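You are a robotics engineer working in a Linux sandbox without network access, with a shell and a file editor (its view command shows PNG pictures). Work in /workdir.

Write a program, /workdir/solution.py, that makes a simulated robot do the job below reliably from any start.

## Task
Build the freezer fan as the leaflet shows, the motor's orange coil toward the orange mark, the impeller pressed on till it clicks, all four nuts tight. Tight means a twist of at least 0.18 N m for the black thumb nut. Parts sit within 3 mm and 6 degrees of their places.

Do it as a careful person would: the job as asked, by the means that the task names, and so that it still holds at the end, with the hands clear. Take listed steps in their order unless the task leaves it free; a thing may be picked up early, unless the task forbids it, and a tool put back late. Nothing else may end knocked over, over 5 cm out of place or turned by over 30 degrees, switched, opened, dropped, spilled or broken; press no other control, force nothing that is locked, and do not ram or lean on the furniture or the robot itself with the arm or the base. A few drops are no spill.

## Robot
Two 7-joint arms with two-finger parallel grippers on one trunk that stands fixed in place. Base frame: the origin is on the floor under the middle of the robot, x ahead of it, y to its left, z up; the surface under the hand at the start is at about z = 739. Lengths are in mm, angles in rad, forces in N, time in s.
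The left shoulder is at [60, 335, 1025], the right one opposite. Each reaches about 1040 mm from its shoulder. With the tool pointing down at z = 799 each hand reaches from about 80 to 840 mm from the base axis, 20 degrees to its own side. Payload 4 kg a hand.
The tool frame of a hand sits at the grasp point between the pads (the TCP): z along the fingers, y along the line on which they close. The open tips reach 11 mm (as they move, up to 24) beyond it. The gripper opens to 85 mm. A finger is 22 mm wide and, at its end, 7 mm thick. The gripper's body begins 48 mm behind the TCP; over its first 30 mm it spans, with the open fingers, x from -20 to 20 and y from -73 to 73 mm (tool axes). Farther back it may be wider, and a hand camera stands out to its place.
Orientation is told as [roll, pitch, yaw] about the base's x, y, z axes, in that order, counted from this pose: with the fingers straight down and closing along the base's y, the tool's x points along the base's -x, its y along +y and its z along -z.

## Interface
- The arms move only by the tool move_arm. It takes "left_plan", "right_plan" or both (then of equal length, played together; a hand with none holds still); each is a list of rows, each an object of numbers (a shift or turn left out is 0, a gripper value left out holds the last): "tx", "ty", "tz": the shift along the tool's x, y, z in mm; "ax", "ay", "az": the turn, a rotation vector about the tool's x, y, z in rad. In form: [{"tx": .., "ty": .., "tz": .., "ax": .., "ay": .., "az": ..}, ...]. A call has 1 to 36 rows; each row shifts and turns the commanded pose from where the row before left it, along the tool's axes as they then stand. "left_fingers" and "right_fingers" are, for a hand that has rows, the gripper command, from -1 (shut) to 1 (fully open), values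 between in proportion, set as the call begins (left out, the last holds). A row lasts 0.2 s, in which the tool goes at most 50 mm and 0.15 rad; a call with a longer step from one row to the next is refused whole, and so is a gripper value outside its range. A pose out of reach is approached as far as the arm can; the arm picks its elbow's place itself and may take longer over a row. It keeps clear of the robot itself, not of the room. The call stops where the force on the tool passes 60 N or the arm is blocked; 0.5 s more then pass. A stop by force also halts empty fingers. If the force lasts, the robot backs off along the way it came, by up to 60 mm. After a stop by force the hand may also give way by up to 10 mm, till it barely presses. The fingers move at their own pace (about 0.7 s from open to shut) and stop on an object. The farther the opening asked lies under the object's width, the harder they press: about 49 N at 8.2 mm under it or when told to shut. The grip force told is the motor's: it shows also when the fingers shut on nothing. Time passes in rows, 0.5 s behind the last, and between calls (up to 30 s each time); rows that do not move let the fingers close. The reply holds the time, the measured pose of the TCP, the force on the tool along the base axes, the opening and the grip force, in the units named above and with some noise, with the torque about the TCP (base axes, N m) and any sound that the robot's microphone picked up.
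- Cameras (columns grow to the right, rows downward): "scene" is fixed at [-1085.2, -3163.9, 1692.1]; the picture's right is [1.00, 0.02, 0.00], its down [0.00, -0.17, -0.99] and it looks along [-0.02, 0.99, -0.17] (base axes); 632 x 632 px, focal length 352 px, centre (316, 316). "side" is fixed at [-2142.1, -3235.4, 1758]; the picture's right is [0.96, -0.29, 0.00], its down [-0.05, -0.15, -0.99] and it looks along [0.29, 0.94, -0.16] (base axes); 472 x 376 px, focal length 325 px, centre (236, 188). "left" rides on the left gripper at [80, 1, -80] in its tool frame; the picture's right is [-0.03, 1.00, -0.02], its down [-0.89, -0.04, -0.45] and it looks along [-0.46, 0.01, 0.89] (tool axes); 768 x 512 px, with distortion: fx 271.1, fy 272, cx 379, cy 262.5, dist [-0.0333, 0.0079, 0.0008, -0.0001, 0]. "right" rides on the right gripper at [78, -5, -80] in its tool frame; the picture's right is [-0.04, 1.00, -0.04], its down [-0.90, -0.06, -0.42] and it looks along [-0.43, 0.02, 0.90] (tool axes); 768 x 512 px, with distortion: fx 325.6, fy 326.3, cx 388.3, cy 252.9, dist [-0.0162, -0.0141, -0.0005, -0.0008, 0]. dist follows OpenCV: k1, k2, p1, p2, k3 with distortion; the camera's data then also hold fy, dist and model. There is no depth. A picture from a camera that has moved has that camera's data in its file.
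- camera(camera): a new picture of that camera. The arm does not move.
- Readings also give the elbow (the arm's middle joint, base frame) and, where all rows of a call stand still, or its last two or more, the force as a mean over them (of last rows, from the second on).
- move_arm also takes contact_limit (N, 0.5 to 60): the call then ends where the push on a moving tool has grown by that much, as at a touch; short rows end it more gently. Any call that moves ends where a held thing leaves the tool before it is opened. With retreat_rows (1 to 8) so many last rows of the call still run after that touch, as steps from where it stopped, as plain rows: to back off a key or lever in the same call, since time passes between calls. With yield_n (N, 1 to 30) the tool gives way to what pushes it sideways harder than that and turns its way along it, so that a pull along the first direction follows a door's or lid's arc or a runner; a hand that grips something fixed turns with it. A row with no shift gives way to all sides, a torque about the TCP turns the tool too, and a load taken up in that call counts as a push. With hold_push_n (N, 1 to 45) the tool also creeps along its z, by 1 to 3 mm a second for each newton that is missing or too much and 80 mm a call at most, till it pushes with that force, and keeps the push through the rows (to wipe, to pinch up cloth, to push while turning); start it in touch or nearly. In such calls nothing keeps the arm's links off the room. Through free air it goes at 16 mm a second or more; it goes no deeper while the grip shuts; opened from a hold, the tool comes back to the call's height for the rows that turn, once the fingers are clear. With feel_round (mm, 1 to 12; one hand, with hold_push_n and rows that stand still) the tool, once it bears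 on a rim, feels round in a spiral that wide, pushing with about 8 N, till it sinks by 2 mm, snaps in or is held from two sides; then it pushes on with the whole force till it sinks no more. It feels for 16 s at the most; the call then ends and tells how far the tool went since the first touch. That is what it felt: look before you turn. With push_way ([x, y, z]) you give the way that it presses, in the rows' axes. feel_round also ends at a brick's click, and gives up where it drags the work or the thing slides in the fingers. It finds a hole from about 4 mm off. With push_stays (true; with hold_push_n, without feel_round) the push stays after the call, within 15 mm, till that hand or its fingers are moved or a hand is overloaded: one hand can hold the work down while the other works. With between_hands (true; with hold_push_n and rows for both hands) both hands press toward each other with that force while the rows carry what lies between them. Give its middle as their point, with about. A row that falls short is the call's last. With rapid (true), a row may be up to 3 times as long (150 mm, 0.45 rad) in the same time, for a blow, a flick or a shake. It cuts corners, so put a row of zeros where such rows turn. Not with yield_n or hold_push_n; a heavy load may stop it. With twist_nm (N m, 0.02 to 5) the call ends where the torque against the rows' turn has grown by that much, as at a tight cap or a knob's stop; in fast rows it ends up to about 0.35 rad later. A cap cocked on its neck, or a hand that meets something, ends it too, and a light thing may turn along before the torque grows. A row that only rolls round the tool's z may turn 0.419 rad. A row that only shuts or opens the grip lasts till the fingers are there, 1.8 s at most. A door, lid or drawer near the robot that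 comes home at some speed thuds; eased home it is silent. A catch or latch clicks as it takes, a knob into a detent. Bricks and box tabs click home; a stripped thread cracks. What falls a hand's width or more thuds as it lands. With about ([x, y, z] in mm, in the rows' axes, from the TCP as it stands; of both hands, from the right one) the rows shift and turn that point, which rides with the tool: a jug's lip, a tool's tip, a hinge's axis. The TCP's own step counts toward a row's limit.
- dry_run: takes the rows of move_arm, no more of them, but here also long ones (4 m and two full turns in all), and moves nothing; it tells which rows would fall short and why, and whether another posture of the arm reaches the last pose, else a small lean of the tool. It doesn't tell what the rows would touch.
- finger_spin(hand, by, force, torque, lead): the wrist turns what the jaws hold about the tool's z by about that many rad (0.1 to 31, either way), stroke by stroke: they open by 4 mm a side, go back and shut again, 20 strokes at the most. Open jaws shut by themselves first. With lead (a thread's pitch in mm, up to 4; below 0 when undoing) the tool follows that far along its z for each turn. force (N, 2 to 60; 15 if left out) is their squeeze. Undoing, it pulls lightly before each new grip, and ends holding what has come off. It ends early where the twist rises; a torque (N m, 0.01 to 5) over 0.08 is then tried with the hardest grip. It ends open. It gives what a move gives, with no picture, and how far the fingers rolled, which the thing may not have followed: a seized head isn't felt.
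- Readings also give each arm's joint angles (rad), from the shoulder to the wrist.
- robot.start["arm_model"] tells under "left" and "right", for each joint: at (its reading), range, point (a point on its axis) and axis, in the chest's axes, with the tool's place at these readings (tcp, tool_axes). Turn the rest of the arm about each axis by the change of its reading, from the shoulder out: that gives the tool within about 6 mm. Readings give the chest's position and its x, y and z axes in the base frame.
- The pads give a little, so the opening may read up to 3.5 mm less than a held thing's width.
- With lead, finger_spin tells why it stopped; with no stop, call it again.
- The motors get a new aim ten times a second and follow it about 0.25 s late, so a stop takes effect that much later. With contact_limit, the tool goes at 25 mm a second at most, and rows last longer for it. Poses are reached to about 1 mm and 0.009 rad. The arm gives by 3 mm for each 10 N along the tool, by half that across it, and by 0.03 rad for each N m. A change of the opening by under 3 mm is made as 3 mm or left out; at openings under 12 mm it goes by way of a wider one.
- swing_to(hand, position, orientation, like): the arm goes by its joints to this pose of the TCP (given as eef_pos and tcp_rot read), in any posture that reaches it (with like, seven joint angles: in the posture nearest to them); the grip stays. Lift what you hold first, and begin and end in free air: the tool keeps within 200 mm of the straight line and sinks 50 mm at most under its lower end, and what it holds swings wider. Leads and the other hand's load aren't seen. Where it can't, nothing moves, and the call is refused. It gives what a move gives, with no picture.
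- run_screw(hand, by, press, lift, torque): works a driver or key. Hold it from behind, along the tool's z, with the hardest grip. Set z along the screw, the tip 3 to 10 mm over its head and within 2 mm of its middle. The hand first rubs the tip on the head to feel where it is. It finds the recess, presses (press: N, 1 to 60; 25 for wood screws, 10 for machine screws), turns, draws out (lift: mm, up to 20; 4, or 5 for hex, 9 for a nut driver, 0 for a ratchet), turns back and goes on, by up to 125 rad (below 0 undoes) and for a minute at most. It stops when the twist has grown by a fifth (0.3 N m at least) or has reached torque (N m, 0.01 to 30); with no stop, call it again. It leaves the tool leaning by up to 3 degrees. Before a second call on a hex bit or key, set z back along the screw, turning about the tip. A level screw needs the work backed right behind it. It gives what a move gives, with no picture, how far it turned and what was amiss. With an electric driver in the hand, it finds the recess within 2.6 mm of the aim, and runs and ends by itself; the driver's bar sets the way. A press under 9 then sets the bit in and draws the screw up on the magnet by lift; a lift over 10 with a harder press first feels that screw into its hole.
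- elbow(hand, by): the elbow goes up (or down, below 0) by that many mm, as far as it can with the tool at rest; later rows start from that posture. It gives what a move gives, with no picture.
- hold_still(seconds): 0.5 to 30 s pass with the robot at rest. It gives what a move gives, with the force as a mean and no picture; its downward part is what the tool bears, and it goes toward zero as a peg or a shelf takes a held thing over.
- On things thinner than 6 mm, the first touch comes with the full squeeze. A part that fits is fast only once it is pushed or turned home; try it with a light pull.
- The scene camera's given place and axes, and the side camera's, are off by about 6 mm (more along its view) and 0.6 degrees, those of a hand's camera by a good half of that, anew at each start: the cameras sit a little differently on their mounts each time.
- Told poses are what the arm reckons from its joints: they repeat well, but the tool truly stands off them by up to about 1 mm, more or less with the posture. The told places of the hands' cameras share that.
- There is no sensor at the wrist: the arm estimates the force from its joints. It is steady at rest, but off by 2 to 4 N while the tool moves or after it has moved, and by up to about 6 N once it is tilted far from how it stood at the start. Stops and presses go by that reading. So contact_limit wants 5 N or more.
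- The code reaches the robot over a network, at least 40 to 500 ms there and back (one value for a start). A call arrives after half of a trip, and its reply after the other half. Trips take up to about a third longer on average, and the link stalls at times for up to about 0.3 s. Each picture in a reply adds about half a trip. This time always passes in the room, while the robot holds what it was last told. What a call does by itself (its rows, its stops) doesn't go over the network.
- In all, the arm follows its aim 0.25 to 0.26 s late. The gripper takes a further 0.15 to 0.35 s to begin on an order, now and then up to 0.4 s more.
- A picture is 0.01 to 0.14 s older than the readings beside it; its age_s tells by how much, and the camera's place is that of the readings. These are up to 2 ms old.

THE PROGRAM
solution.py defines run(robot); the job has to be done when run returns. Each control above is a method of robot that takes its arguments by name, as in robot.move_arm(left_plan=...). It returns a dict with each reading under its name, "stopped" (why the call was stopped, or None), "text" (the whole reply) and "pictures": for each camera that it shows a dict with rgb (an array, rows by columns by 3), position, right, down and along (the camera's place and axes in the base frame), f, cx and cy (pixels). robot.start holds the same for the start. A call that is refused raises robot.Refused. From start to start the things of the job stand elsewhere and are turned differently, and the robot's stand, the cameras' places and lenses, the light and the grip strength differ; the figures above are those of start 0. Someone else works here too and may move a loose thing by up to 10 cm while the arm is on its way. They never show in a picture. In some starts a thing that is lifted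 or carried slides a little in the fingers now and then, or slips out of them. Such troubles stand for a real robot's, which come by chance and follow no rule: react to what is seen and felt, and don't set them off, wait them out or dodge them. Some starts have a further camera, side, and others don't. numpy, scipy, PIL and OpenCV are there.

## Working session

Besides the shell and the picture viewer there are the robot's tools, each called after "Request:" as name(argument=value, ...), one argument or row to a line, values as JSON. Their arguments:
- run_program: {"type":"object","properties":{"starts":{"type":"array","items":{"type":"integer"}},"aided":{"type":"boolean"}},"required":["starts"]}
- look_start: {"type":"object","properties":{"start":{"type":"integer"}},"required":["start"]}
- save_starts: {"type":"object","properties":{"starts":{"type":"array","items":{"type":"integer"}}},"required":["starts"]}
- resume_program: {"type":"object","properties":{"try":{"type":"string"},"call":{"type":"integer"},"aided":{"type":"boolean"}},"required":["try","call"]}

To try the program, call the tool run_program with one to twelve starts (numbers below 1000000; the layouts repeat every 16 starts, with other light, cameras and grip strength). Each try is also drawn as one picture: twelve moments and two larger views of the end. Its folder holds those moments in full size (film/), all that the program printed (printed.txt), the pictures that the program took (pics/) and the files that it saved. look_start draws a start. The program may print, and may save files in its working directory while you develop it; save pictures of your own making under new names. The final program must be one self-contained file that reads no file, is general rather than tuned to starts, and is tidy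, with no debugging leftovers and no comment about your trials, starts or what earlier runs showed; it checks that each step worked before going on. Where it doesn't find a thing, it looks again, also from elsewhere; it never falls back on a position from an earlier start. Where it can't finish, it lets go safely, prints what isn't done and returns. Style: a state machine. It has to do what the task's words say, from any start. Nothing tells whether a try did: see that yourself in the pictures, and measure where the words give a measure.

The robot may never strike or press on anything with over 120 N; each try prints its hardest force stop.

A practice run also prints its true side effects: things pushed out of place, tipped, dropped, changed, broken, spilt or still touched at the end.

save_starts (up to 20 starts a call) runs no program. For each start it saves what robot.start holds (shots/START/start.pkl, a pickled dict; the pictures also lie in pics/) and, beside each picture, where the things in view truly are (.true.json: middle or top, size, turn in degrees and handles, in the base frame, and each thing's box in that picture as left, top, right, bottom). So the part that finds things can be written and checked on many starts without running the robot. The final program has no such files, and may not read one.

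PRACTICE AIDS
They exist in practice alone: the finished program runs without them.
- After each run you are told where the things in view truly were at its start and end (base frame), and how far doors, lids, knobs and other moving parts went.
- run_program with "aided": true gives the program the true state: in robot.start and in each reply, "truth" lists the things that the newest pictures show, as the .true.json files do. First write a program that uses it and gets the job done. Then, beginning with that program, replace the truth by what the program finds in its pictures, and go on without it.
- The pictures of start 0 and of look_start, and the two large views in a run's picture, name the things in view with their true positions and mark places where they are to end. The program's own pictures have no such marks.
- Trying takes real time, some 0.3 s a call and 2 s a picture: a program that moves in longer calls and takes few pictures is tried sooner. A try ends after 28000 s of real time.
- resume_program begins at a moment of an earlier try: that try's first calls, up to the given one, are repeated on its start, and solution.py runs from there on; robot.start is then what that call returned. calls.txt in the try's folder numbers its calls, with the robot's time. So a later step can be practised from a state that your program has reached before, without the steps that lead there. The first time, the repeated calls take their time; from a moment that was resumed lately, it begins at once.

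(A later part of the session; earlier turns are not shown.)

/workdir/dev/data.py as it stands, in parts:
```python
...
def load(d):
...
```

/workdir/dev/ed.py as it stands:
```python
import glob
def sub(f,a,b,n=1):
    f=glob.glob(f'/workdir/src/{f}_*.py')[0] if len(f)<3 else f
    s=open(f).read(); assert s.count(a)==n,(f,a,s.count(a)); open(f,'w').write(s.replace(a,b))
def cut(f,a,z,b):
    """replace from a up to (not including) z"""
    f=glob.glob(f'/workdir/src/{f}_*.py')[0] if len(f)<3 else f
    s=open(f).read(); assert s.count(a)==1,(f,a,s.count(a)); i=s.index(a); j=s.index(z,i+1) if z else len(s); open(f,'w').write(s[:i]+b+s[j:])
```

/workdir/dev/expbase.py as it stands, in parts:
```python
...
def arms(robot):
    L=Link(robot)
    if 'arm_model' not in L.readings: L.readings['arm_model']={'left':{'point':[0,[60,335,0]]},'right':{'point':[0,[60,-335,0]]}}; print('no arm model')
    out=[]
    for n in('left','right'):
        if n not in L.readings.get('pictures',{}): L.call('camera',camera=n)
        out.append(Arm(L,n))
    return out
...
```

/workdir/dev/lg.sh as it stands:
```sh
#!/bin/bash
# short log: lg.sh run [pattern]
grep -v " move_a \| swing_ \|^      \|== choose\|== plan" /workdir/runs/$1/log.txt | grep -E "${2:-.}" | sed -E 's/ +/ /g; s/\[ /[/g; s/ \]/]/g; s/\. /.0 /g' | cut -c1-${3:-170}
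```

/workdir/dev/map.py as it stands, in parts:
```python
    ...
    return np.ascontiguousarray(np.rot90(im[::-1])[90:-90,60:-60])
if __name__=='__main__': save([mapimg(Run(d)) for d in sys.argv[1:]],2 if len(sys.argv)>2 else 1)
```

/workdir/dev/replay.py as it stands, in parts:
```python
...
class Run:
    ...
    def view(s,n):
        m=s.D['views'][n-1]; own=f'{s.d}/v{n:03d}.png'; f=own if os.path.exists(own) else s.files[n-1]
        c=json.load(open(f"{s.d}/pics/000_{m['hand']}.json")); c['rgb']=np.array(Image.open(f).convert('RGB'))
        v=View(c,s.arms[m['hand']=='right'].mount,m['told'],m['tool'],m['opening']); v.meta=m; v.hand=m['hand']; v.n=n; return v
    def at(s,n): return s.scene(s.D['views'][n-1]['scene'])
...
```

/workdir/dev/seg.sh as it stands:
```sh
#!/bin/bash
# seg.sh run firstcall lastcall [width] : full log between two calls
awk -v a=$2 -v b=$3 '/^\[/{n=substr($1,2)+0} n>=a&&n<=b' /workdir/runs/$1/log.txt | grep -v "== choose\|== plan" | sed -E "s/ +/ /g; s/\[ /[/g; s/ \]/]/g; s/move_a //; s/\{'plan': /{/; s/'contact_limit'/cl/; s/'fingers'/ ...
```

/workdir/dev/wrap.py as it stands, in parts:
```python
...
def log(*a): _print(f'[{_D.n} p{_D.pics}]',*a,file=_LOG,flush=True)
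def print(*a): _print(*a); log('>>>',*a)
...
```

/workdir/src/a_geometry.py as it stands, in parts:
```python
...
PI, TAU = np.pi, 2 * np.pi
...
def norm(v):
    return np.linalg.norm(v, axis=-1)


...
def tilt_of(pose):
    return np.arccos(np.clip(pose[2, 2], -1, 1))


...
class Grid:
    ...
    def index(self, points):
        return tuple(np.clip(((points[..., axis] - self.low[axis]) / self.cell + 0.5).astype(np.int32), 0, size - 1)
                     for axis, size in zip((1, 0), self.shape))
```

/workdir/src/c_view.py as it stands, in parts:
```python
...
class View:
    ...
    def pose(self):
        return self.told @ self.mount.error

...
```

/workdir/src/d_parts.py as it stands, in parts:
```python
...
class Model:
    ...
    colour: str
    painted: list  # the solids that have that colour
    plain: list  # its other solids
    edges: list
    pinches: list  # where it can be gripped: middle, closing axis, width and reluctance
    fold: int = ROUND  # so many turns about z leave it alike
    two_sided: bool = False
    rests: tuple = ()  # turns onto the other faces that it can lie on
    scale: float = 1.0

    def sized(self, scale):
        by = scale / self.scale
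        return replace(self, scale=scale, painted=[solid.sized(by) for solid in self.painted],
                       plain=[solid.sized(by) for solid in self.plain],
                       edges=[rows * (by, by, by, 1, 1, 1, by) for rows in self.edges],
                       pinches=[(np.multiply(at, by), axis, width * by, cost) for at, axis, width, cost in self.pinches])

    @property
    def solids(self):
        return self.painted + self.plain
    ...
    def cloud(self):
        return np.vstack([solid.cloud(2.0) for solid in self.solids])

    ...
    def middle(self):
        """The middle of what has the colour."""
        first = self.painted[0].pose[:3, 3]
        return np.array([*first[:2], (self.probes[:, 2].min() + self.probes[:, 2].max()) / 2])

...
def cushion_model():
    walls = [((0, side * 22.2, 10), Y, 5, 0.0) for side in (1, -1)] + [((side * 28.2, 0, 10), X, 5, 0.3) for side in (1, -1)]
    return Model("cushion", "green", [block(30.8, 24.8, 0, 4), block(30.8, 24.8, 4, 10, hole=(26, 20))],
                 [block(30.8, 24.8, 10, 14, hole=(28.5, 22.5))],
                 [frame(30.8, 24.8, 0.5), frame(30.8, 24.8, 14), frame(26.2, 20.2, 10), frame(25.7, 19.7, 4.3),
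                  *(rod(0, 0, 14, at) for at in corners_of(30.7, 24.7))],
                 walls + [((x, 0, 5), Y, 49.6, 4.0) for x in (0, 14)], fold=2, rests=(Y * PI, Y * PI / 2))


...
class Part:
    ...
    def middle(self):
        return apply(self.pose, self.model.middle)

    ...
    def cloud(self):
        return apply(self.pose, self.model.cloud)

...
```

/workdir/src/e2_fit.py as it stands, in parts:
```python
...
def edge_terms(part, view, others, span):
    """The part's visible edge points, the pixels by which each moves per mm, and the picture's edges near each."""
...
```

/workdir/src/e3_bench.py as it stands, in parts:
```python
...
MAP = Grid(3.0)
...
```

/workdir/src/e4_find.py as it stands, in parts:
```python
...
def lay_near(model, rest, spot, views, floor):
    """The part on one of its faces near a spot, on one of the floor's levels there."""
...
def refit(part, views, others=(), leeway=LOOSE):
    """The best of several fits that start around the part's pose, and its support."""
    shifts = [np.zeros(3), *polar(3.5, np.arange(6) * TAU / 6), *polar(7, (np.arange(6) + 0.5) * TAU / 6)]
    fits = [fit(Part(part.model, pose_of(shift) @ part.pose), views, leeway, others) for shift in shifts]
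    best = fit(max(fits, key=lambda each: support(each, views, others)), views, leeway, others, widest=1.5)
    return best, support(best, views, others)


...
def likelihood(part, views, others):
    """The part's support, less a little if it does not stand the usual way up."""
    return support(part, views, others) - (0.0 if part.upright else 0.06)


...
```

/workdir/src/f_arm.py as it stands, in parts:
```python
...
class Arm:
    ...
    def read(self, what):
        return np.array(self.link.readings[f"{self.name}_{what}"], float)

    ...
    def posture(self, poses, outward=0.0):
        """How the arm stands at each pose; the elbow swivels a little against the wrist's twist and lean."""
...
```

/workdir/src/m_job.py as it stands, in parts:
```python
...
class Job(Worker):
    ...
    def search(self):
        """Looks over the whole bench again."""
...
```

```bash
cd /workdir && dev/lg.sh 015_start164 'identify|plan_carry|>>>' 200 | head -40; dev/seg.sh 015_start164 286 297 260; cat > /tmp/t.py <<'E'
exec(open('/workdir/dev/replay.py').read())
R=Run('015_start164'); a=R.arms[0]
for n in (119,120,121):
    m=R.D['views'][n-1]; p=a.posture(m['tool']); print(n,m['hand'],m['q'],m['elbow'],[np.round(x,2) for x in p])
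import pickle
s=pickle.load(open(glob.glob('/workdir/shots/*/start.pkl')[0],'rb')); print(s['arm_model']['left']['range'])
E
python /tmp/t.py
```

```text
[89 p40] >>> base plate and 14 parts found
[109 p47] >>> slide: the base plate is still too far off
[130 p54] >>> base plate pulled within reach
[136 p57] identify: cushion [541.4 122.6 770.4] y-91.2 t179.7 moved 4.4 s=0.81 TRUTH d=[-0.5 -1.5 -0.2] y-91.0 t0 (1.8s)
[136 p57] plan_carry: left cost 6.79 seat False w46.4 load [-13.25 0.0 9.67] lean [44.74 45.] to [543.7 112.0 786.3] y60.0 t90.0 (0.4s)
[142 p58] >>> set_down: the left arm stopped on its way: stopped in row 5 (left hand): the held thing left the tool; the commanded pose is now the measured one
[164 p69] identify: cushion [539.9 123.8 770.6] y-89.3 t179.6 moved 9.0 s=0.81 TRUTH d=[-0.1 -1.3 0.1] y-89.0 t0 (1.9s)
[164 p69] plan_carry: left cost 6.81 seat False w46.4 load [-13.25 0.0 9.67] lean [44.77 45.] to [543.7 112.0 786.3] y60.0 t90.0 (0.3s)
[183 p74] identify: cushion NONE [543.4 111.6 783.6] y-157.6 t90.1 TRUTH d=[-12.3 -20.7 19.6] y60.0 t0 (1.8s)
[183 p74] >>> inspect: the cushion is not where it was seen
[205 p85] identify: cushion [558.6 136.7 770.4] y-120.5 t179.8 moved 7.1 s=0.81 TRUTH d=[-0.4 -1.3 -0.2] y60.0 t0 (2.0s)
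[205 p85] plan_carry: left cost 7.06 seat False w46.4 load [-7.49 0.0 13.93] lean [59.86 30.] to [548.3 120.0 786.3] y-120.0 t90.0 (0.4s)
[224 p90] identify: cushion NONE [548.7 120.1 780.9] y98.0 t90.2 TRUTH d=[-18.6 -31.6 16.9] y-120.0 t180 (1.8s)
[224 p90] >>> inspect: the cushion is not where it was seen
[284 p119] identify: cushion [563.5 144.3 769.6] y-120.0 t177.9 moved 0.7 s=0.71 TRUTH d=[-0.6 -1.6 -0.9] y-120.0 t180 (2.0s)
[284 p119] plan_carry: left cost 8.21 seat False w46.4 load [-7.49 0.0 13.93] lean [60.93 30.] to [550.7 116.0 786.3] y-28.9 t90.0 (0.4s)
[295 p121] >>> inspect: the left arm stopped on its way: out of reach
[296 p121] >>> recover: the left arm stopped on its way: out of reach
[297 p121] >>> recover: the left arm stopped on its way: out of reach
[298 p121] >>> recover: the left arm stopped on its way: out of reach
[306 p124] >>> Not done: cushion not fitted, motor not fitted, drip ring not fitted, impeller not fitted, spacer not fitted, spacer not fitted, spacer not fitted, spacer not fitted, shroud not fitted,
[287 p120] 756.7 l {2} [560.4 138.2 814.6] [-0.066 1.061 -2.143] F [-2.8 -0.4 -0.5] Mz -0.04 w 56.4 0.1
[288 p120] 760.2 l {12 cl: 7.0} [560.4 137.4 778.8] [-0.066 1.061 -2.143] F [-2.7 -0.7 -3.1] Mz -0.06 w 56.4 0.1
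[289 p120] 762.9 l {5 f: -0.12} [560.4 137.4 778.8] [-0.065 1.061 -2.143] F [-1.6 -0.9 -1.1] Mz 0.11 w 39.2 9.4
[289 p120] == set_down
[290 p120] 769.3 l {26} [560.6 115.2 819.9] [-0.002 -0.522 -3.142] F [-1.4 -1.4 -1.2] Mz 0.02 w 39.2 9.7
[291 p121] in_hand: shift [3.1 -0.05 5.15] turn [-0.04 9.89 0.58] s=0.54 TRUTH d=[-8.1 -0.7 -6.2] y19.0 t87
[292 p121] 772.3 l {3} [560.8 117.2 814.0] [0.0 -0.67 -3.122] F [0.1 0.1 -0.5] Mz 0.04 w 39.2 8.9
[293 p121] 774.0 l {9 cl: 5.5} [560.9 117.2 814.1] [0.0 -0.67 -3.122] F [0.1 0.0 -0.6] Mz 0.02 w 39.2 9.0 left hand out of reach approached as far as the arm can: row 1 (row 1: joint 6 at its end (1 is at the shoulder); short by 6.0 mm and 0.035 rad)
[294 p121] 776.9 l {5 f: 0.33} [560.9 117.2 814.1] [0.0 -0.67 -3.122] F [0.1 0.0 -0.4] Mz 0.03 w 56.8 0.0
[294 p121] == inspect
[295 p121] 778.9 l {2} [559.2 117.7 835.4] [0.011 -0.668 -3.127] F [-0.4 -2.4 -1.5] Mz -0.48 w 56.8 0.0 left hand out of reach approached as far as the arm can: row 1 (row 1: joint 6 at its end (1 is at the shoulder); short by 22.0 mm and 0.0 rad)
[295 p121] >>> inspect: the left arm stopped on its way: out of reach
[295 p121] == recover
[296 p121] 780.3 l {2} [557.6 119.0 851.5] [0.008 -0.658 -3.119] F [0.7 -1.2 -1.9] Mz -0.02 w 56.8 0.1 left hand out of reach approached as far as the arm can: row 1 (row 1: joint 6 at its end (1 is at the shoulder); short by 28.0 mm and 0.0 rad)
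[296 p121] >>> recover: the left arm stopped on its way: out of reach
[296 p121] == recover
[297 p121] 781.7 l {2} [556.3 118.6 862.2] [0.007 -0.651 -3.117] F [-1.6 -0.4 -1.9] Mz 0.05 w 56.8 0.0 left hand out of reach approached as far as the arm can: row 1 (row 1: joint 6 at its end (1 is at the shoulder); short by 18.0 mm and 0.0 rad)
[297 p121] >>> recover: the left arm stopped on its way: out of reach
[297 p121] == recover
119 left [ 0.84  0.62  0.57  1.72 -0.27  0.73 -2.09] [ 230.2  149.1 1365. ] [np.float64(494.41), np.float64(0.73), np.float64(0.24), np.float64(2.55), array([ 206.14,   85.8 , 1330.12])]
120 left [ 1.25  1.22  0.76  1.41  0.34  1.04 -2.05] [ 191.1  -44.9 1163.8] [np.float64(573.78), np.float64(1.38), np.float64(0.98), np.float64(2.48), array([ 159.02,  -61.69, 1121.81])]
121 left [ 0.32  1.19  0.01  0.69 -0.17  1.76 -0.3 ] [ 432.   213.1 1183. ] [np.float64(694.57), np.float64(1.77), np.float64(-0.16), np.float64(0.32), array([ 425.61,  197.16, 1179.39])]
[[-3.05433, 3.05433], [-2.19911, 2.19911], [-3.05433, 3.05433], [0.03491, 2.53073], [-3.05433, 3.05433], [-2.04204, 2.04204], [-3.05433, 3.05433]]
```

```bash
cd /workdir && cat > dev/t_ident.py <<'E'
exec(open('/workdir/dev/replay.py').read())
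import re
def hits(part,views,others):
    terms=[t for v in views if (t:=edge_terms(part,v,others,5))]
    return np.concatenate([np.minimum(2.5*c,1)*np.exp(-.5*o**2) for _,_,o,c in terms]).max(1) if terms else np.zeros(1)
def cases(d,kinds):
    R=Run(d)
    for l in open(R.d+'/log.txt'):
        m=re.match(r'\[\d+ p(\d+)\]\s+identify: (.+?) (NONE )?\[(.+?)\]',l)
        if m and m[2] in kinds and int(m[1])<=len(R.D['views']):
            n=int(m[1]); S=R.at(n); pos=np.array(m[4].split(),float)
            p=min((p for p in S.loose if p.model.name==m[2]),key=lambda p:norm(p.pose[:3,3]-pos))
            yield R,n,S,p,[R.view(k) for k in (n-2,n-1,n)],l.split('TRUTH')[-1].strip()
if __name__=='__main__':
  for d in sys.argv[2:]:
    for R,n,S,p,V,tr in cases(d,sys.argv[1].split(',')):
        others,floor=S.others(p),S.floor(); spot=np.array([*p.middle[:2],floor[MAP.index(p.middle)]]); out=[]
        for rest in p.model.faces:
            q,s=refit(lay_near(p.model,rest,spot,V,floor),V,others); h=hits(q,V,others)
            out.append(f't{np.degrees(tilt_of(q.pose)):3.0f} s{s:.2f} n{len(h):4d} e{(h-.35).sum():4.0f} z{q.cloud[:,2].min()-spot[2]:4.1f}')
        print(d[-3:],n,p.model.name,' | '.join(out),re.findall(r't\d+',tr))
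E
python dev/t_ident.py cushion 015_start16{1,2,3,4,6} 015_start175 & python dev/t_ident.py "nut,drip ring,spacer" 015_start16{1,3,6} 015_start175 > /tmp/o2; wait; cat /tmp/o2
```

```text
161 57 cushion t  0 s0.68 n 786 e 261 z 0.7 | t179 s0.63 n 447 e 126 z 1.0 | t 87 s0.26 n 436 e -40 z 3.3 ['t0']
162 50 cushion t  0 s0.69 n 769 e 258 z-0.5 | t177 s0.69 n 396 e 136 z-2.9 | t 87 s0.42 n 470 e  34 z-2.2 ['t0']
163 46 cushion t  0 s0.74 n 782 e 307 z 0.5 | t179 s0.73 n 428 e 163 z-0.3 | t 83 s0.36 n 498 e   7 z-2.3 ['t0']
164 57 cushion t  0 s0.75 n 795 e 317 z-0.9 | t180 s0.81 n 447 e 206 z-0.4 | t 87 s0.35 n 461 e   2 z 2.4 ['t0']
164 69 cushion t  0 s0.74 n 795 e 308 z-0.7 | t180 s0.81 n 447 e 203 z-0.2 | t 87 s0.27 n 446 e -36 z 1.1 ['t0']
164 74 cushion t  0 s0.36 n 788 e  10 z-1.1 | t178 s0.39 n 421 e  17 z-0.6 | t 91 s0.22 n 440 e -56 z-8.8 ['t0']
164 85 cushion t  0 s0.72 n 794 e 297 z-0.9 | t180 s0.81 n 427 e 198 z-0.3 | t 86 s0.28 n 441 e -30 z-6.3 ['t0']
164 90 cushion t  3 s0.26 n 780 e -74 z-1.4 | t180 s0.27 n 435 e -36 z-1.8 | t 91 s0.12 n 437 e -99 z-7.0 ['t180']
164 119 cushion t  2 s0.38 n 763 e  20 z-2.7 | t176 s0.37 n 417 e   8 z-3.6 | t 88 s0.17 n 492 e -89 z-7.5 ['t180']
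166 78 cushion t  1 s0.63 n 802 e 222 z 0.1 | t175 s0.57 n 408 e  89 z-3.8 | t 85 s0.20 n 428 e -66 z-3.1 ['t0']
175 43 cushion t  0 s0.66 n 801 e 252 z 2.0 | t175 s0.63 n 453 e 127 z-1.8 | t 84 s0.26 n 451 e -39 z 1.6 ['t0']
175 61 cushion t  0 s0.66 n 781 e 240 z 1.9 | t175 s0.61 n 427 e 113 z-7.1 | t 88 s0.25 n 447 e -46 z-3.3 ['t0']
161 75 drip ring t  1 s0.81 n 227 e 105 z 0.3 | t100 s0.30 n 188 e  -9 z-10.2 ['t0']
161 96 spacer t  0 s0.82 n 275 e 130 z 0.7 | t 96 s0.22 n 211 e -26 z-10.5 ['t0']
161 106 spacer t  0 s0.79 n 276 e 121 z 0.6 | t 89 s0.13 n 212 e -46 z-2.3 ['t0']
161 116 spacer t  0 s0.78 n 275 e 118 z 0.8 | t 85 s0.18 n 190 e -32 z-4.3 ['t0']
161 126 spacer t  0 s0.75 n 276 e 109 z 0.1 | t 83 s0.19 n 222 e -35 z-1.3 ['t0']
161 155 nut t  0 s0.68 n 246 e  82 z 1.7 | t 75 s0.27 n 260 e -20 z-3.8 | t178 s0.45 n 304 e  32 z 2.6 ['t0']
161 169 nut t  1 s0.67 n 248 e  80 z 1.5 | t103 s0.27 n 242 e -19 z 2.2 | t177 s0.44 n 305 e  28 z 2.0 ['t0']
161 180 nut t  1 s0.65 n 247 e  74 z 1.5 | t 84 s0.24 n 225 e -25 z-5.7 | t177 s0.43 n 305 e  25 z 1.8 ['t0']
161 194 nut t  0 s0.68 n 245 e  82 z 1.4 | t 92 s0.22 n 273 e -36 z 0.1 | t178 s0.46 n 304 e  33 z 2.1 ['t0']
161 204 nut t  0 s0.65 n 248 e  74 z 1.5 | t 72 s0.29 n 259 e -16 z-3.8 | t179 s0.44 n 307 e  29 z 2.8 ['t0']
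161 218 nut t  3 s0.09 n 249 e -66 z-1.0 | t 83 s0.18 n 259 e -44 z 6.3 | t178 s0.08 n 306 e -82 z-3.3 ['t0']
161 229 nut t  0 s0.68 n 246 e  81 z 1.2 | t 84 s0.23 n 225 e -28 z-2.9 | t178 s0.45 n 305 e  31 z 2.4 ['t0']
161 239 nut t  1 s0.66 n 247 e  78 z 1.4 | t 62 s0.24 n 224 e -25 z-3.3 | t179 s0.44 n 306 e  28 z 2.5 ['t0']
163 64 drip ring t  1 s0.80 n 230 e 104 z-0.1 | t 71 s0.26 n 208 e -19 z-10.0 ['t0']
163 85 spacer t  0 s0.76 n 276 e 114 z 0.6 | t 93 s0.13 n 228 e -50 z 0.6 ['t0']
163 95 spacer t  0 s0.73 n 276 e 104 z 0.2 | t 85 s0.24 n 227 e -24 z-4.1 ['t0']
163 105 spacer t  1 s0.79 n 275 e 122 z 0.1 | t 91 s0.30 n 185 e  -9 z-9.7 ['t0']
163 115 spacer t  0 s0.70 n 276 e  97 z 0.5 | t 88 s0.21 n 215 e -30 z-5.3 ['t0']
163 144 nut t  0 s0.67 n 247 e  79 z 0.9 | t 81 s0.21 n 269 e -38 z-3.1 | t178 s0.42 n 304 e  22 z 1.8 ['t0']
163 153 nut t  0 s0.67 n 246 e  79 z 0.8 | t 68 s0.22 n 260 e -33 z-4.4 | t179 s0.43 n 304 e  24 z 1.4 ['t0']
163 162 nut t  0 s0.65 n 246 e  74 z 0.7 | t 68 s0.27 n 225 e -18 z-3.7 | t174 s0.45 n 305 e  31 z 0.2 ['t0']
163 171 nut t  0 s0.66 n 246 e  76 z 0.6 | t 90 s0.20 n 264 e -39 z-1.6 | t178 s0.42 n 304 e  23 z 0.9 ['t0']
166 97 drip ring t  3 s0.65 n 227 e  68 z 0.0 | t 92 s0.25 n 157 e -16 z-8.3 ['t0']
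166 118 spacer t  1 s0.72 n 276 e 102 z 0.4 | t 92 s0.23 n 215 e -25 z-6.2 ['t0']
166 128 spacer t  0 s0.74 n 276 e 107 z 0.5 | t 94 s0.13 n 240 e -52 z-3.0 ['t0']
166 138 spacer t  1 s0.66 n 275 e  84 z 0.2 | t 90 s0.18 n 216 e -36 z-3.0 ['t0']
166 150 spacer t  0 s0.56 n 276 e  57 z 0.0 | t 96 s0.27 n 229 e -19 z-10.6 ['t0']
166 179 nut t  1 s0.69 n 249 e  85 z 1.5 | t 72 s0.26 n 261 e -23 z-3.3 | t177 s0.46 n 304 e  32 z 3.0 ['t0']
166 193 nut t  0 s0.52 n 247 e  43 z 0.8 | t 69 s0.28 n 263 e -19 z-3.9 | t169 s0.33 n 306 e  -6 z 2.2 ['t0']
166 207 nut t  2 s0.53 n 249 e  46 z 0.7 | t 70 s0.26 n 260 e -23 z-5.3 | t175 s0.37 n 307 e   7 z 3.0 ['t0']
166 221 nut t  1 s0.71 n 246 e  88 z 1.2 | t 67 s0.25 n 227 e -22 z-3.7 | t174 s0.42 n 303 e  22 z 2.6 ['t0']
166 243 nut t  1 s0.47 n 248 e  31 z 0.6 | t 62 s0.28 n 244 e -18 z-4.6 | t170 s0.33 n 309 e  -7 z 2.6 ['t0']
175 80 drip ring t  1 s0.65 n 229 e  68 z 1.5 | t 88 s0.20 n 177 e -27 z-5.5 ['t0']
175 114 spacer t  8 s0.22 n 275 e -36 z-0.5 | t 90 s0.63 n 214 e  60 z 1.2 ['t90']
175 124 spacer t  1 s0.58 n 275 e  63 z 2.0 | t 89 s0.23 n 215 e -27 z-4.4 ['t0']
175 134 spacer t  1 s0.67 n 276 e  88 z 2.5 | t 96 s0.20 n 216 e -32 z-7.5 ['t0']
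175 144 spacer t  0 s0.69 n 275 e  94 z 2.3 | t 93 s0.25 n 215 e -21 z-4.7 ['t0']
175 173 nut t  1 s0.61 n 245 e  63 z 0.9 | t 92 s0.15 n 240 e -48 z-4.9 | t176 s0.39 n 306 e  13 z 0.5 ['t0']
175 184 nut t  1 s0.59 n 243 e  58 z 0.7 | t 75 s0.20 n 257 e -39 z-4.9 | t177 s0.39 n 298 e  12 z 0.4 ['t0']
175 193 nut t  1 s0.64 n 245 e  71 z 0.9 | t 78 s0.17 n 264 e -49 z-3.7 | t180 s0.41 n 304 e  17 z 1.2 ['t0']
175 202 nut t  1 s0.61 n 245 e  65 z 0.7 | t 83 s0.26 n 245 e -22 z 0.1 | t178 s0.39 n 305 e  11 z 0.7 ['t0']
```

```bash
cd /workdir && python - <<'E'
exec(open('dev/ed.py').read())
sub('d','''    scale: float = 1.0

    def sized(self, scale):
        by =''','''    doubt: float = 0.06  # by so much such a face has to fit better than the usual one
    scale: float = 1.0

    def sized(self, scale):
        by =''')
sub('d','''for x in (0, 14)], fold=2, rests=(Y * PI, Y * PI / 2))''','''for x in (0, 14)],
                 fold=2, rests=(Y * PI, Y * PI / 2), doubt=0.18)''')
sub('e4','(0.0 if part.upright else 0.06)','(0.0 if part.upright else part.model.doubt)')
import re,glob,numpy as np
for d in sorted(glob.glob('runs/015_*')):
    k=None;n=0
    for l in open(d+'/log.txt'):
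        m=re.search(r'identify: (\w+)',l)
        if m: k=m[1]
        m=re.search(r'in_hand: shift \[(.*?)\] turn \[(.*?)\]',l)
        if m:
            n+=1; s=np.array(m[1].split(),float); t=np.array(m[2].split(),float)
            if np.abs(s).max()>1.6 or np.abs(t).max()>1.5: print(d[-3:],k,re.sub(' +',' ',l.strip())[:150])
    print(d,n)
E
```

```text
runs/015_start160 0
161 drip [197 p79] in_hand: shift [-1.18 0.13 1.89] turn [ 0.02 -3.39 0.01] s=0.67 TRUTH d=[-2.2 0.4 -0.9] y11.0 t1 (0.3s)
161 spacer [263 p101] in_hand: shift [-1.15 0.24 1.69] turn [-0.04 1.2 -0.05] s=0.52 TRUTH d=[-1.9 0.2 -1.3] y-165.0 t0 (0.2s)
161 spacer [289 p111] in_hand: shift [-1.39 0.45 2.11] turn [-0.09 1.42 -0.09] s=0.71 TRUTH d=[-2.7 0.3 -1.6] y-18.0 t0 (0.2s)
runs/015_start161 69
162 spacer [325 p128] in_hand: shift [-1.44 0.09 2.39] turn [ 0.15 0.54 -0.03] s=0.56 TRUTH d=[-2.8 0.3 -2.5] y180.0 t0 (0.2s)
runs/015_start162 92
163 drip [169 p68] in_hand: shift [ 0.77 0.3 -1.19] turn [ 0. 3.36 -0.05] s=0.69 TRUTH d=[-0.1 -0.1 -0. ] y167.0 t1 (0.2s)
163 spacer [234 p90] in_hand: shift [-1.95 0.08 2.9 ] turn [ 0.03 2.91 -0.05] s=0.61 TRUTH d=[-1.6 0.7 -3.6] y-9.0 t0 (0.3s)
163 spacer [260 p100] in_hand: shift [-1.63 -0.27 2.47] turn [-0.06 2.35 0.12] s=0.68 TRUTH d=[-1.1 -0.8 -3.1] y103.0 t0 (0.2s)
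runs/015_start163 47
164 cushion [173 p71] in_hand: shift [-1.93 0.22 5.45] turn [-0.06 -8.53 -0.75] s=0.77 TRUTH d=[ 0.9 2.4 -2.2] y-105.0 t90 (0.2s)
164 cushion [214 p87] in_hand: shift [-7.76 -0.1 7.61] turn [-0.01 7.47 0.31] s=1.00 TRUTH d=[-2.9 -5.7 -2. ] y75.0 t90 (0.2s)
164 cushion [291 p121] in_hand: shift [ 3.1 -0.05 5.15] turn [-0.04 9.89 0.58] s=0.54 TRUTH d=[-8.1 -0.7 -6.2] y19.0 t87 (0.2s)
runs/015_start164 3
runs/015_start165 0
166 spacer [371 p143] in_hand: shift [-1.91 -0.25 2.09] turn [-0.14 0.62 0.09] s=0.71 TRUTH d=[-1.8 -0.9 -1.1] y138.0 t1 (0.2s)
runs/015_start166 71
175 cushion [103 p45] in_hand: shift [0.24 0.12 1.06] turn [-0.26 -4.41 1.02] s=0.78 TRUTH d=[0.4 1.5 1.8] y134.0 t3 (0.4s)
175 drip [210 p83] in_hand: shift [ 0.45 0.01 -0.94] turn [-0.06 2.98 0.05] s=0.68 TRUTH d=[0.9 0.4 1.8] y-93.0 t2 (0.2s)
175 drip [213 p84] in_hand: shift [-2.06 0.1 3.3 ] turn [-0.04 -6.15 -0.02] s=0.68 TRUTH d=[-0.8 2.5 -1.4] y-92.0 t4 (0.2s)
175 spacer [302 p116] in_hand: shift [-1.52 -0.48 1.87] turn [ 0. -2.93 -0.45] s=0.85 TRUTH d=[ 1.7 0.7 -0.3] y-142.0 t1 (0.2s)
175 spacer [328 p126] in_hand: shift [-3.04 -0.27 4.21] turn [ 0.4 2.45 -0.07] s=0.78 TRUTH d=[-2.3 2.5 -2.9] y-54.0 t1 (0.2s)
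175 spacer [333 p128] in_hand: shift [0.33 0.16 0.07] turn [ 0.23 -2.16 0.03] s=0.78 TRUTH d=[-1.7 1.5 -3.1] y-55.0 t3 (0.2s)
175 spacer [361 p139] in_hand: shift [-2.63 -0.05 3.05] turn [-0.08 1.53 0.06] s=0.67 TRUTH d=[-1. 2.2 -1.9] y-112.0 t0 (0.2s)
runs/015_start175 60
```

```bash
cd /workdir && dev/seg.sh 015_start175 95 122 190; echo; dev/seg.sh 015_start175 201 217 190
```

```text
[95 p42] 199.5 l {12 f: 1.0} [408.6 340.8 859.8] [0.196 -0.089 -0.825] F [0.1 2.4 -0.8] Mz 0.06 w 85.1 0.0
[96 p43] identify: cushion [434.3 349.1 751.2] y19.4 t0.2 moved 4.2 s=0.67 TRUTH d=[0.4 1. 1.1] y-161.0 t0
[96 p43] plan_carry: left cost 0.70 seat True w4.9 load [0. 21.82 24.88] lean [0.23 0.07] to [584.2 9.9 746.8] y-45.6 t0.1
[96 p43] == pick
[97 p43] 210.6 l {20 f: -0.65} [427.6 368.8 801.5] [-0.003 -0.002 -2.807] F [0.2 0.9 0.5] Mz -0.08 w 14.4 0.2
[99 p44] 211.7 l {2} [427.6 368.9 801.8] [-0.004 -0.002 -2.805] F [0.3 0.8 0.5] Mz -0.07 w 14.4 0.0
[100 p44] 214.1 l {9 cl: 7.0} [426.5 369.6 780.7] [-0.003 -0.002 -2.806] F [-1.0 -0.4 2.0] Mz 0.01 w 14.4 0.0
[101 p44] 216.7 l {5 f: -1.0} [426.4 369.7 780.7] [-0.004 -0.002 -2.805] F [-1.1 -0.4 1.9] Mz 0.02 w 4.9 56.9
[101 p44] == bring
[102 p44] 223.3 l {30} [598.7 25.3 809.5] [0.002 -0.002 2.349] F [0.2 0.2 1.0] Mz 0.12 w 4.6 55.8
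[103 p45] track: True [584.2 10.4 740.4] y134.6 t0.0 s=0.84 TRUTH d=[0.2 1.4 0.7] y134.0 t0
[103 p45] in_hand: shift [0.24 0.12 1.06] turn [-0.26 -4.41 1.02] s=0.78 TRUTH d=[0.4 1.5 1.8] y134.0 t3
[103 p45] line_up: off [-0.9 -0.85 31.69]
[104 p45] 225.2 l {4} [597.4 27.7 791.7] [-0.003 0.081 2.367] F [0.1 -0.2 -0.2] Mz 0.26 w 4.6 55.8
[105 p46] track: True [584.2 10.7 740.5] y134.6 t0.0 s=0.83 TRUTH d=[0.2 1.7 0.8] y134.0 t0
[105 p46] in_hand: shift [-0.19 0.18 -0.13] turn [-0.06 0.11 0.12] s=0.76 TRUTH d=[0.6 1.3 2.1] y135.0 t3
[105 p46] line_up: off [-0.57 -0.42 13.94]
[106 p46] 226.8 l {2} [597.7 27.7 784.6] [-0.009 0.073 2.365] F [-0.9 0.0 0.0] Mz 0.11 w 4.6 55.9
[106 p46] == insert
[107 p46] 228.4 l {5 cl: 7.0} [598.1 27.7 782.1] [-0.009 0.068 2.367] F [-0.2 0.2 0.5] Mz 0.21 w 4.6 55.9 row 5: TOUCH
[108 p47] track: True [584. 10.8 740.6] y134.6 t0.0 s=0.86 TRUTH d=[0. 1.8 0.9] y134.0 t0
[108 p47] in_hand: shift [0.02 -0.02 0.11] turn [0.04 0.11 -0.19] s=0.75 TRUTH d=[0.3 0.6 2.2] y135.0 t2
[108 p47] line_up: off [0.24 -0.15 4.02]
[109 p47] 230.1 l {3} [597.8 28.1 789.4] [-0.005 0.077 2.367] F [0.1 0.0 -1.5] Mz 0.0 w 4.6 56.4
[110 p48] track: True [584.2 11. 740.6] y134.6 t0.0 s=0.84 TRUTH d=[0.2 2. 0.9] y134.0 t0
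[110 p48] in_hand: shift [-0.05 -0.18 -0.09] turn [-0.06 -0.08 0.04] s=0.79 TRUTH d=[0.1 1. 2.7] y135.0 t3
[110 p48] line_up: off [-0.02 0.01 11.46]
[111 p48] 231.7 l {2} [597.5 27.9 785.0] [-0.005 0.075 2.367] F [0.5 0.2 0.5] Mz 0.05 w 4.6 56.4
[112 p48] 233.2 l {5 cl: 7.0} [598.1 28.0 782.2] [-0.005 0.075 2.367] F [0.4 1.4 1.9] Mz 0.26 w 4.6 56.5 row 5: TOUCH
[113 p48] 250.4 l {5 'hold_push_n': 13  'feel_round': 3} [601.8 27.5 781.7] [-0.002 0.077 2.368] F [-1.0 2.0 7.6] Mz 0.17 w 4.6 56.1 the left tool went since the first touch: [3.7 -0.4 -0.3]
[114 p49] track: True [587. 10. 740.8] y137.1 t0.0 s=0.87 TRUTH d=[0. 1. 1.1] y137.0 t0
[114 p49] in_hand: shift [0.21 0.23 0.03] turn [-0.02 -0.36 -0.19] s=0.78 TRUTH d=[0.1 1. 2.1] y136.0 t3
[114 p49] line_up: off [1.06 -0.03 3.66]
[115 p49] 252.2 l {3} [600.8 27.5 785.0] [-0.005 0.078 2.365] F [1.0 1.2 -0.9] Mz 0.1 w 4.6 56.3
[116 p50] track: True [586.4 9.5 740.7] y136.9 t0.0 s=0.84 TRUTH d=[-0.6 0.5 1.] y137.0 t0
[116 p50] in_hand: shift [-0.84 1.28 0.05] turn [0.1 -0.13 0.12] s=0.79 TRUTH d=[0.6 1.7 3.2] y135.0 t1
[116 p50] line_up: off [-0.79 0.2 6.88]
[117 p50] 253.7 l {2} [600.1 28.2 783.2] [-0.002 0.077 2.403] F [-0.4 -1.3 -0.4] Mz 0.04 w 4.6 55.9
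[118 p50] 255.2 l {5 cl: 7.0} [600.3 28.1 782.0] [-0.002 0.077 2.403] F [-0.6 -0.6 0.6] Mz 0.15 w 4.6 56.1 row 4: TOUCH
[119 p50] 272.3 l {5 'hold_push_n': 18  'feel_round': 3} [599.9 23.7 781.7] [-0.005 0.089 2.419] F [2.2 2.2 7.3] Mz 0.16 w 4.6 56.9 the left tool went since the first touch: [-0.5 -4.2 0.1]
[120 p51] track: True [586.4 5.5 740.6] y137.9 t0.0 s=0.84 TRUTH d=[-0.6 1.5 0.9] y138.0 t0
[120 p51] in_hand: shift [0.25 -1.26 0.15] turn [0.04 0.1 -0.13] s=0.74 TRUTH d=[-0.1 0.7 1.8] y138.0 t2
[120 p51] line_up: off [0.52 0.24 3.56]
[121 p51] 274.0 l {3} [597.8 23.8 784.0] [0.001 0.086 2.403] F [1.7 -0.1 -1.7] Mz -0.01 w 4.6 56.2
[122 p52] track: True [584.6 5.4 740.6] y137.6 t0.0 s=0.86 TRUTH d=[-0.4 1.4 0.9] y137.0 t0
[122 p52] in_hand: shift [0.05 0.03 0.26] turn [0.13 -0.29 -0.1] s=0.77 TRUTH d=[0.4 0.9 2.] y137.0 t2
[122 p52] line_up: off [-0.19 0.52 5.75]

[201 p80] 457.8 l {2} [389.0 430.0 839.6] [-0.023 -0.216 1.67] F [0.6 0.2 -2.0] Mz 0.15 w 85.1 0.0
[202 p80] 463.8 l {27 f: -0.07} [388.9 430.4 796.2] [-0.007 0.024 -1.869] F [0.0 0.1 1.9] Mz 0.15 w 39.9 0.1
[204 p81] 464.9 l {2} [390.2 429.4 796.4] [-0.007 0.026 -1.869] F [-0.3 1.0 0.4] Mz 0.19 w 39.9 0.0
[205 p81] 467.3 l {9 cl: 7.0} [389.6 430.5 776.8] [-0.007 0.025 -1.869] F [0.9 -0.6 1.4] Mz 0.08 w 39.9 0.2
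[206 p81] 469.5 l {5 f: -0.52} [389.7 429.8 776.5] [-0.007 0.025 -1.869] F [0.3 0.0 1.7] Mz 0.15 w 28.9 57.9
[206 p81] == bring
[207 p81] 476.1 l {30} [579.1 1.7 872.5] [0.002 0.0 2.391] F [-0.3 -0.6 -0.2] Mz 0.08 w 28.9 58.3
[208 p82] track: True [579.4 2.4 740.] y137.2 t0.0 s=0.76 TRUTH d=[0.4 1.4 0.3] y137.0 t0
[208 p82] in_hand: shift [-0.25 0.08 0.03] turn [-0.02 0.37 0.] s=0.56 TRUTH d=[0.7 1. 0.8] y-93.0 t2
[208 p82] line_up: off [-0.69 -0.12 59.07]
[209 p82] 477.9 l {4} [580.1 1.3 851.6] [-0.002 -0.009 2.393] F [-0.9 0.2 0.9] Mz 0.11 w 28.9 58.2
[210 p83] track: True [579.2 2.4 740.3] y137.3 t0.0 s=0.77 TRUTH d=[0.2 1.5 0.6] y137.0 t0
[210 p83] in_hand: shift [0.45 0.01 -0.94] turn [-0.06 2.98 0.05] s=0.68 TRUTH d=[0.9 0.4 1.8] y-93.0 t2
[210 p83] line_up: off [0.72 -0.75 38.88]
[211 p83] 479.3 l {2} [579.5 1.2 844.4] [0.0 -0.059 2.4] F [0.7 1.1 0.3] Mz 0.31 w 28.9 57.9
[211 p83] == insert
[212 p83] 482.8 l {14 cl: 7.0} [579.9 1.3 815.5] [0.0 -0.057 2.402] F [0.3 -0.1 2.1] Mz 0.1 w 28.9 57.6 row 14: TOUCH
[213 p84] track: True [578.9 2. 740.8] y137.1 t0.1 s=0.72 TRUTH d=[-0.1 0.9 1.1] y137.0 t0
[213 p84] in_hand: shift [-2.06 0.1 3.3] turn [-0.04 -6.15 -0.02] s=0.68 TRUTH d=[-0.8 2.5 -1.4] y-92.0 t4
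[213 p84] line_up: off [-1.58 1.83 -0.87]
[214 p84] 485.2 l {5 f: -0.07} [579.9 1.3 815.5] [0.0 -0.057 2.402] F [0.0 -0.1 1.5] Mz 0.09 w 39.5 0.1
[214 p84] == check
[215 p84] 486.4 l {3} [579.8 0.9 894.2] [0.0 -0.057 2.402] F [0.5 -0.1 0.4] Mz 0.14 w 39.5 0.1
[216 p84] 489.0 l {7 f: 1.0} [577.6 4.2 899.5] [-0.003 0.002 2.574] F [0.0 -0.1 -1.5] Mz 0.08 w 85.1 0.1
```

```bash
cd /workdir && cat > dev/ins.py <<'E'
# per insertion: offsets after each line_up, presses, and the seated result
import re,glob,sys,numpy as np
for pat in sys.argv[1:]:
  for d in sorted(glob.glob('/workdir/runs/'+pat)):
    k=None;out=[];st=None
    for l in open(d+'/log.txt'):
        m=re.search(r'identify: (\w+)',l)
        if m: k=m[1]
        m=re.search(r'== (\w+)',l)
        if m:
            st=m[1]
            if st=='insert': out.append(f"\n  {l.split()[0][1:]} {k}:")
        if st=='insert':
            if 'hold_push_n' in l: out.append('R' if 'feel_round' in l else 'P')
            m=re.search(r'line_up: off \[(.*?)\]',l)
            if m: out.append('%.1f'%float(m[1].split()[2]))
        m=re.search(r'seated: .*? (True|False) off \[(.*?)\] y\S+ (t\S+) s=(\S+)',l)
        if m and st=='check': out.append(f"-> {m[1][0]} {','.join(m[2].split())} {m[3]} s{m[4]}")
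    print(d[-12:],' '.join(out).replace('\n  ',' ; ') if len(sys.argv)>1 else '')
E
python dev/ins.py '015_*'
```

```text
015_start160 
015_start161  ; 145 cushion: 0.1 -> T 0.1,1.1,0.1 t0.9 s0.70  ; 170 motor: -0.1 -> T 0.7,1.1,0.2 t1.1 s0.62  ; 195 drip: -1.6 -> T 0.8,0.4,0.5 t0.8 s0.76  ; 220 impeller: 0.8 -> T -0.3,0.1,0.8 t0.4 s0.82  ; 259 spacer: 90.9 -1.2 -> T 0.4,0.1,0.4 t0.4 s0.72  ; 285 spacer: 90.7 -1.5 -> T -0.2,0.4,0.5 t0.2 s0.82  ; 313 spacer: 91.0 0.5 -> T -0.2,0.3,-0.2 t0.1 s0.69  ; 340 spacer: 91.7 0.3 -> T -0.4,0.6,0.3 t0.4 s0.74  ; 367 shroud: 42.4 1.0 -> T 0.5,0.9,0.6 t0.1 s0.73  ; 394 guard: 1.0 -> T -0.1,0.,0.8 t0.2 s0.66  ; 418 nut: 2.1 P 2.1 P 2.0 P 2.0  ; 458 nut: 1.8 P 1.6 -> T 0.2,0.6,1.4 t1.0 s0.57  ; 487 nut: 2.2 P 2.2 P 2.1 P 2.2  ; 526 nut: 1.8 -> T 0.1,0.2,1.3 t0.8 s0.58  ; 553 nut: 2.2 P 2.2 P 2.1 P 1.9  ; 614 nut: 1.8 -> T 0.,0.7,1.5 t1.8 s0.55  ; 640 nut: 1.7 -> T -0.3,0.,1.4 t0.6 s0.56
015_start162  ; 127 cushion: 3.2 11.4 R 1.8 -> T -0.4,-0.1,-1. t0.3 s0.63  ; 158 motor: -0.5 -> T 0.2,0.5,0.4 t1.4 s0.56  ; 205 drip: 0.3 -> T 0.2,-0.1,-0.2 t1.2 s0.76  ; 232 impeller: 0.9 -> T 0.5,0.3,0.6 t0.5 s0.83  ; 269 spacer: 90.9 -0.5 -> T 0.2,-0.4,-0.3 t0.5 s0.71  ; 295 spacer: 89.8 -0.4 -> T -0.7,-0.3,-1.2 t0.1 s0.64  ; 321 spacer: 90.1 -2.9 -> T -0.,-0.4,-0.8 t0.1 s0.76  ; 347 spacer: 89.9 35.2 35.2 P 34.9 34.9 P 34.8 35.0 P 34.6  ; 394 spacer: 90.9 35.2 35.1 P 35.0 35.2 P 35.0 35.2 P 35.0  ; 441 spacer: 89.9 35.0 35.0 P 34.9 35.0 P 34.9 34.9 P 34.7  ; 488 spacer: 89.8 35.2 35.2 P 35.0 35.1 P 35.0 34.9 P 34.8  ; 535 spacer: 89.7 34.9 34.9 P 34.8 34.8 P 34.7 34.8 P 34.7  ; 582 spacer: 90.4 35.0 35.1 P 34.9 35.0 P 34.9 34.9 P 34.7
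015_start163  ; 116 cushion: 0.6 -> T -0.5,0.6,0. t1.0 s0.67  ; 140 motor: 0.3 -> T 0.1,0.5,1.3 t1.0 s0.64  ; 167 drip: 1.5 -> T -0.6,-0.7,-0. t2.0 s0.75  ; 191 impeller: 1.1 -> T 0.7,-0.3,0.1 t0.6 s0.73  ; 230 spacer: 89.1 -2.7 -> T -0.1,0.5,0.1 t0.4 s0.73  ; 256 spacer: 88.5 -2.3 -> T -0.6,0.2,-0.4 t0.4 s0.69  ; 283 spacer: 89.1 0.5 -> T -0.2,0.4,0.2 t0.6 s0.66  ; 309 spacer: 88.3 0.3 -> T -0.7,0.5,-0.2 t0.2 s0.60  ; 335 shroud: 41.9 0.5 -> T -0.2,0.,0.2 t0.1 s0.73  ; 363 guard: 0.9 -> T 0.2,-0.,0.4 t0.2 s0.66  ; 387 nut: 0.8 -> T 0.2,0.1,0.5 t0.4 s0.53  ; 411 nut: 0.2 -> T 0.1,-0.1,0.5 t0.3 s0.53  ; 437 nut: 0.4 -> T -0.,0.1,0.6 t1.1 s0.50  ; 462 nut: 0.6 -> T 0.1,0.2,0.8 t0.7 s0.51
015_start164 
015_start165 
015_start166  ; 201 cushion: 1.3 -> T -0.4,0.4,0.2 t0.0 s0.66  ; 227 motor: 0.4 -> T -0.2,0.2,0.9 t0.4 s0.55  ; 252 drip: 1.5 -> T 0.5,1.,0.3 t2.0 s0.65  ; 278 impeller: 1.1 -> T -0.,0.1,0.9 t0.6 s0.79  ; 315 spacer: 86.6 1.0 -> T 0.3,-0.3,0.5 t0.6 s0.71  ; 341 spacer: 85.9 0.7 -> T 0.1,-0.8,0.7 t0.9 s0.67  ; 367 spacer: 86.8 28.5 23.6 P -2.0 -> T 0.2,0.2,0.1 t0.7 s0.62  ; 398 spacer: 86.8 0.1 -> T -0.3,-0.1,0.5 t0.2 s0.72  ; 424 shroud: 40.6 0.4 -> T -0.7,-0.,0.7 t0.5 s0.67  ; 452 guard: 0.9 -> T 0.5,-0.4,1. t0.4 s0.61  ; 477 nut: 3.8 P 3.6 P 3.7 P 3.6  ; 516 nut: 2.8 P 2.7 P 2.4 P 2.7  ; 555 nut: 2.7 P 2.9 P 2.8 P 2.5  ; 595 nut: 3.1 P 3.1 P 3.0 P 2.9  ; 649 nut: 2.3 P 2.3 P 2.1 P 2.2
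015_start175  ; 106 cushion: 4.0 11.5 R 3.7 6.9 R 3.6 5.8 R 3.4 5.6  ; 158 cushion: 0.6 -> T -0.,-0.4,0.6 t0.6 s0.61  ; 185 motor: 1.2 -> T -0.3,0.2,1.3 t0.1 s0.58  ; 211 drip: -0.9 -> T 0.8,0.5,1.4 t0.1 s0.71  ; 264 impeller: 1.1 -> T 0.4,-0.4,0.4 t0.4 s0.79  ; 305 spacer: 92.8 1.1 -> T 0.8,0.5,1.6 t0.8 s0.64  ; 331 spacer: 93.3 -2.2 -> T -0.,0.7,0.6 t0.2 s0.74  ; 357 spacer: 93.3 -1.5 -> T 0.5,0.2,0.8 t0.5 s0.68  ; 383 spacer: 92.4 1.4 -> T 0.3,0.,-0.1 t0.2 s0.70  ; 409 shroud: 43.7 0.7 -> T -0.5,-0.2,0.4 t0.7 s0.69  ; 436 guard: 1.4 -> T 0.1,0.1,1. t0.2 s0.62  ; 460 nut: 10.7 19.9 0.0 -> T 0.1,-0.,1. t0.7 s0.53  ; 489 nut: 1.0 -> T -0.1,-0.3,1.1 t1.0 s0.50  ; 513 nut: 0.4 -> T -0.1,-0.5,0.8 t0.7 s0.48  ; 537 nut: 0.7 -> T 0.,0.,1.3 t0.2 s0.51
```

```bash
cd /workdir && for r in runs/015_*; do echo $r $(grep -o "track: True.* s=[0-9.]*" $r/log.txt | sed 's/.*s=//' | sort -n | head -8 | tr '\n' ' ') "|" $(grep -o "track: False.* s=[0-9.]*" $r/log.txt | sed 's/.*s=//' | sort -n | tr '\n' ' '); done; dev/seg.sh 015_start166 655 672 230
```

```text
runs/015_start160 |
runs/015_start161 0.45 0.48 0.53 0.53 0.53 0.54 0.54 0.54 | 0.21
runs/015_start162 0.43 0.59 0.59 0.61 0.61 0.61 0.61 0.62 | 0.21
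runs/015_start163 0.46 0.48 0.50 0.52 0.52 0.53 0.53 0.54 |
runs/015_start164 0.73 0.75 0.75 0.77 0.77 0.77 0.78 0.78 | 0.14
runs/015_start165 |
runs/015_start166 0.40 0.42 0.42 0.43 0.43 0.43 0.44 0.46 | 0.07 0.09 0.11 0.12
runs/015_start175 0.42 0.44 0.46 0.51 0.52 0.52 0.52 0.52 |
[655 p248] 1408.1 r {3 cl: 7.0} [550.7 -30.9 872.9] [-0.007 -0.005 -2.913] F [-1.9 0.6 2.7] Mz -0.15 w 23.5 70.6 row 3: TOUCH
[656 p248] 1409.7 r {5 'hold_push_n': 18 } [550.7 -30.9 872.9] [-0.007 -0.005 -2.913] F [-6.8 -2.2 18.4] Mz -0.14 w 23.5 70.2
[657 p249] track: True [630.9 -33.7 748.3] y43.0 t0.2 s=0.42 TRUTH d=[-1.3 0.2 3.1] y133.0 t0
[657 p249] in_hand: shift [0.13 -0.13 0.05] turn [-0.01 -0.01 -0.] s=0.69 TRUTH d=[-0.9 -0.6 1.1] y-90.0 t0
[657 p249] line_up: off [0.31 -0.61 2.11]
[658 p249] 1413.7 r {3 cl: 7.0} [550.6 -30.9 872.9] [-0.004 0.001 -2.922] F [-3.2 1.3 4.7] Mz -0.13 w 23.5 70.1 row 3: TOUCH
[659 p249] 1415.4 r {5 'hold_push_n': 23 } [550.6 -30.9 872.8] [-0.004 0.003 -2.92] F [-9.7 -0.3 22.7] Mz -0.11 w 23.5 70.5
[660 p250] track: True [630.9 -34. 748.2] y42.9 t0.3 s=0.43 TRUTH d=[-1.4 -0. 3.] y133.0 t0
[660 p250] in_hand: shift [-0.03 0.12 -0.01] turn [-0. -0.05 -0.] s=0.68 TRUTH d=[-0.9 -0.7 1.] y-91.0 t0
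[660 p250] line_up: off [0.49 -0.51 2.23]
[660 p250] >>> insert: the nut does not go home
[660 p250] == recover
[661 p250] 1422.7 r {21} [568.9 -327.9 815.1] [-0.012 -0.078 1.876] F [-4.9 0.9 19.6] Mz 0.23 w 24.1 70.3
[662 p251] in_hand: shift [0.24 0.19 0.07] turn [0. -0.03 -0.02] s=0.38 TRUTH d=[0.6 -4. -4.7] y-170.0 t69
[663 p251] 1424.2 r {3} [569.2 -329.6 812.1] [-0.018 -0.089 1.867] F [-7.6 -3.3 33.8] Mz 0.42 w 23.5 70.4
[664 p251] 1425.2 r {10 cl: 5.5} [569.4 -329.9 815.5] [-0.02 -0.101 1.869] F [-2.1 1.4 2.6] Mz 0.08 w 23.5 69.6 row 2: TOUCH
[665 p251] 1428.2 r {5 f: -0.19} [568.9 -329.6 816.9] [-0.019 -0.101 1.871] F [0.0 -0.1 1.4] Mz -0.09 w 34.5 0.0 heard: thud
[666 p251] 1429.3 r {2} [570.1 -329.4 836.1] [-0.018 -0.092 1.871] F [-0.3 -0.5 0.6] Mz -0.09 w 34.5 0.1
[667 p251] 1432.5 r {13 f: 1.0} [635.0 -31.2 898.1] [0.0 0.005 1.677] F [-0.9 -0.7 1.7] Mz -0.15 w 84.7 0.0
[669 p252] 1440.3 r {35 f: 1.0} [633.1 -16.2 898.4] [-0.22 -0.051 -0.227] F [-0.3 0.1 1.5] Mz -0.01 w 84.7 0.1
[671 p253] 1446.0 r {24 f: 1.0} [629.0 -9.3 897.6] [0.216 -0.038 -2.964] F [-0.3 -0.2 0.1] Mz -0.09 w 84.7 0.0
[672 p254] track: False [630.9 -34. 748.2] y42.9 t0.3 s=0.11 TRUTH d=[55.6 117. 3.] y-163.0 t0
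```

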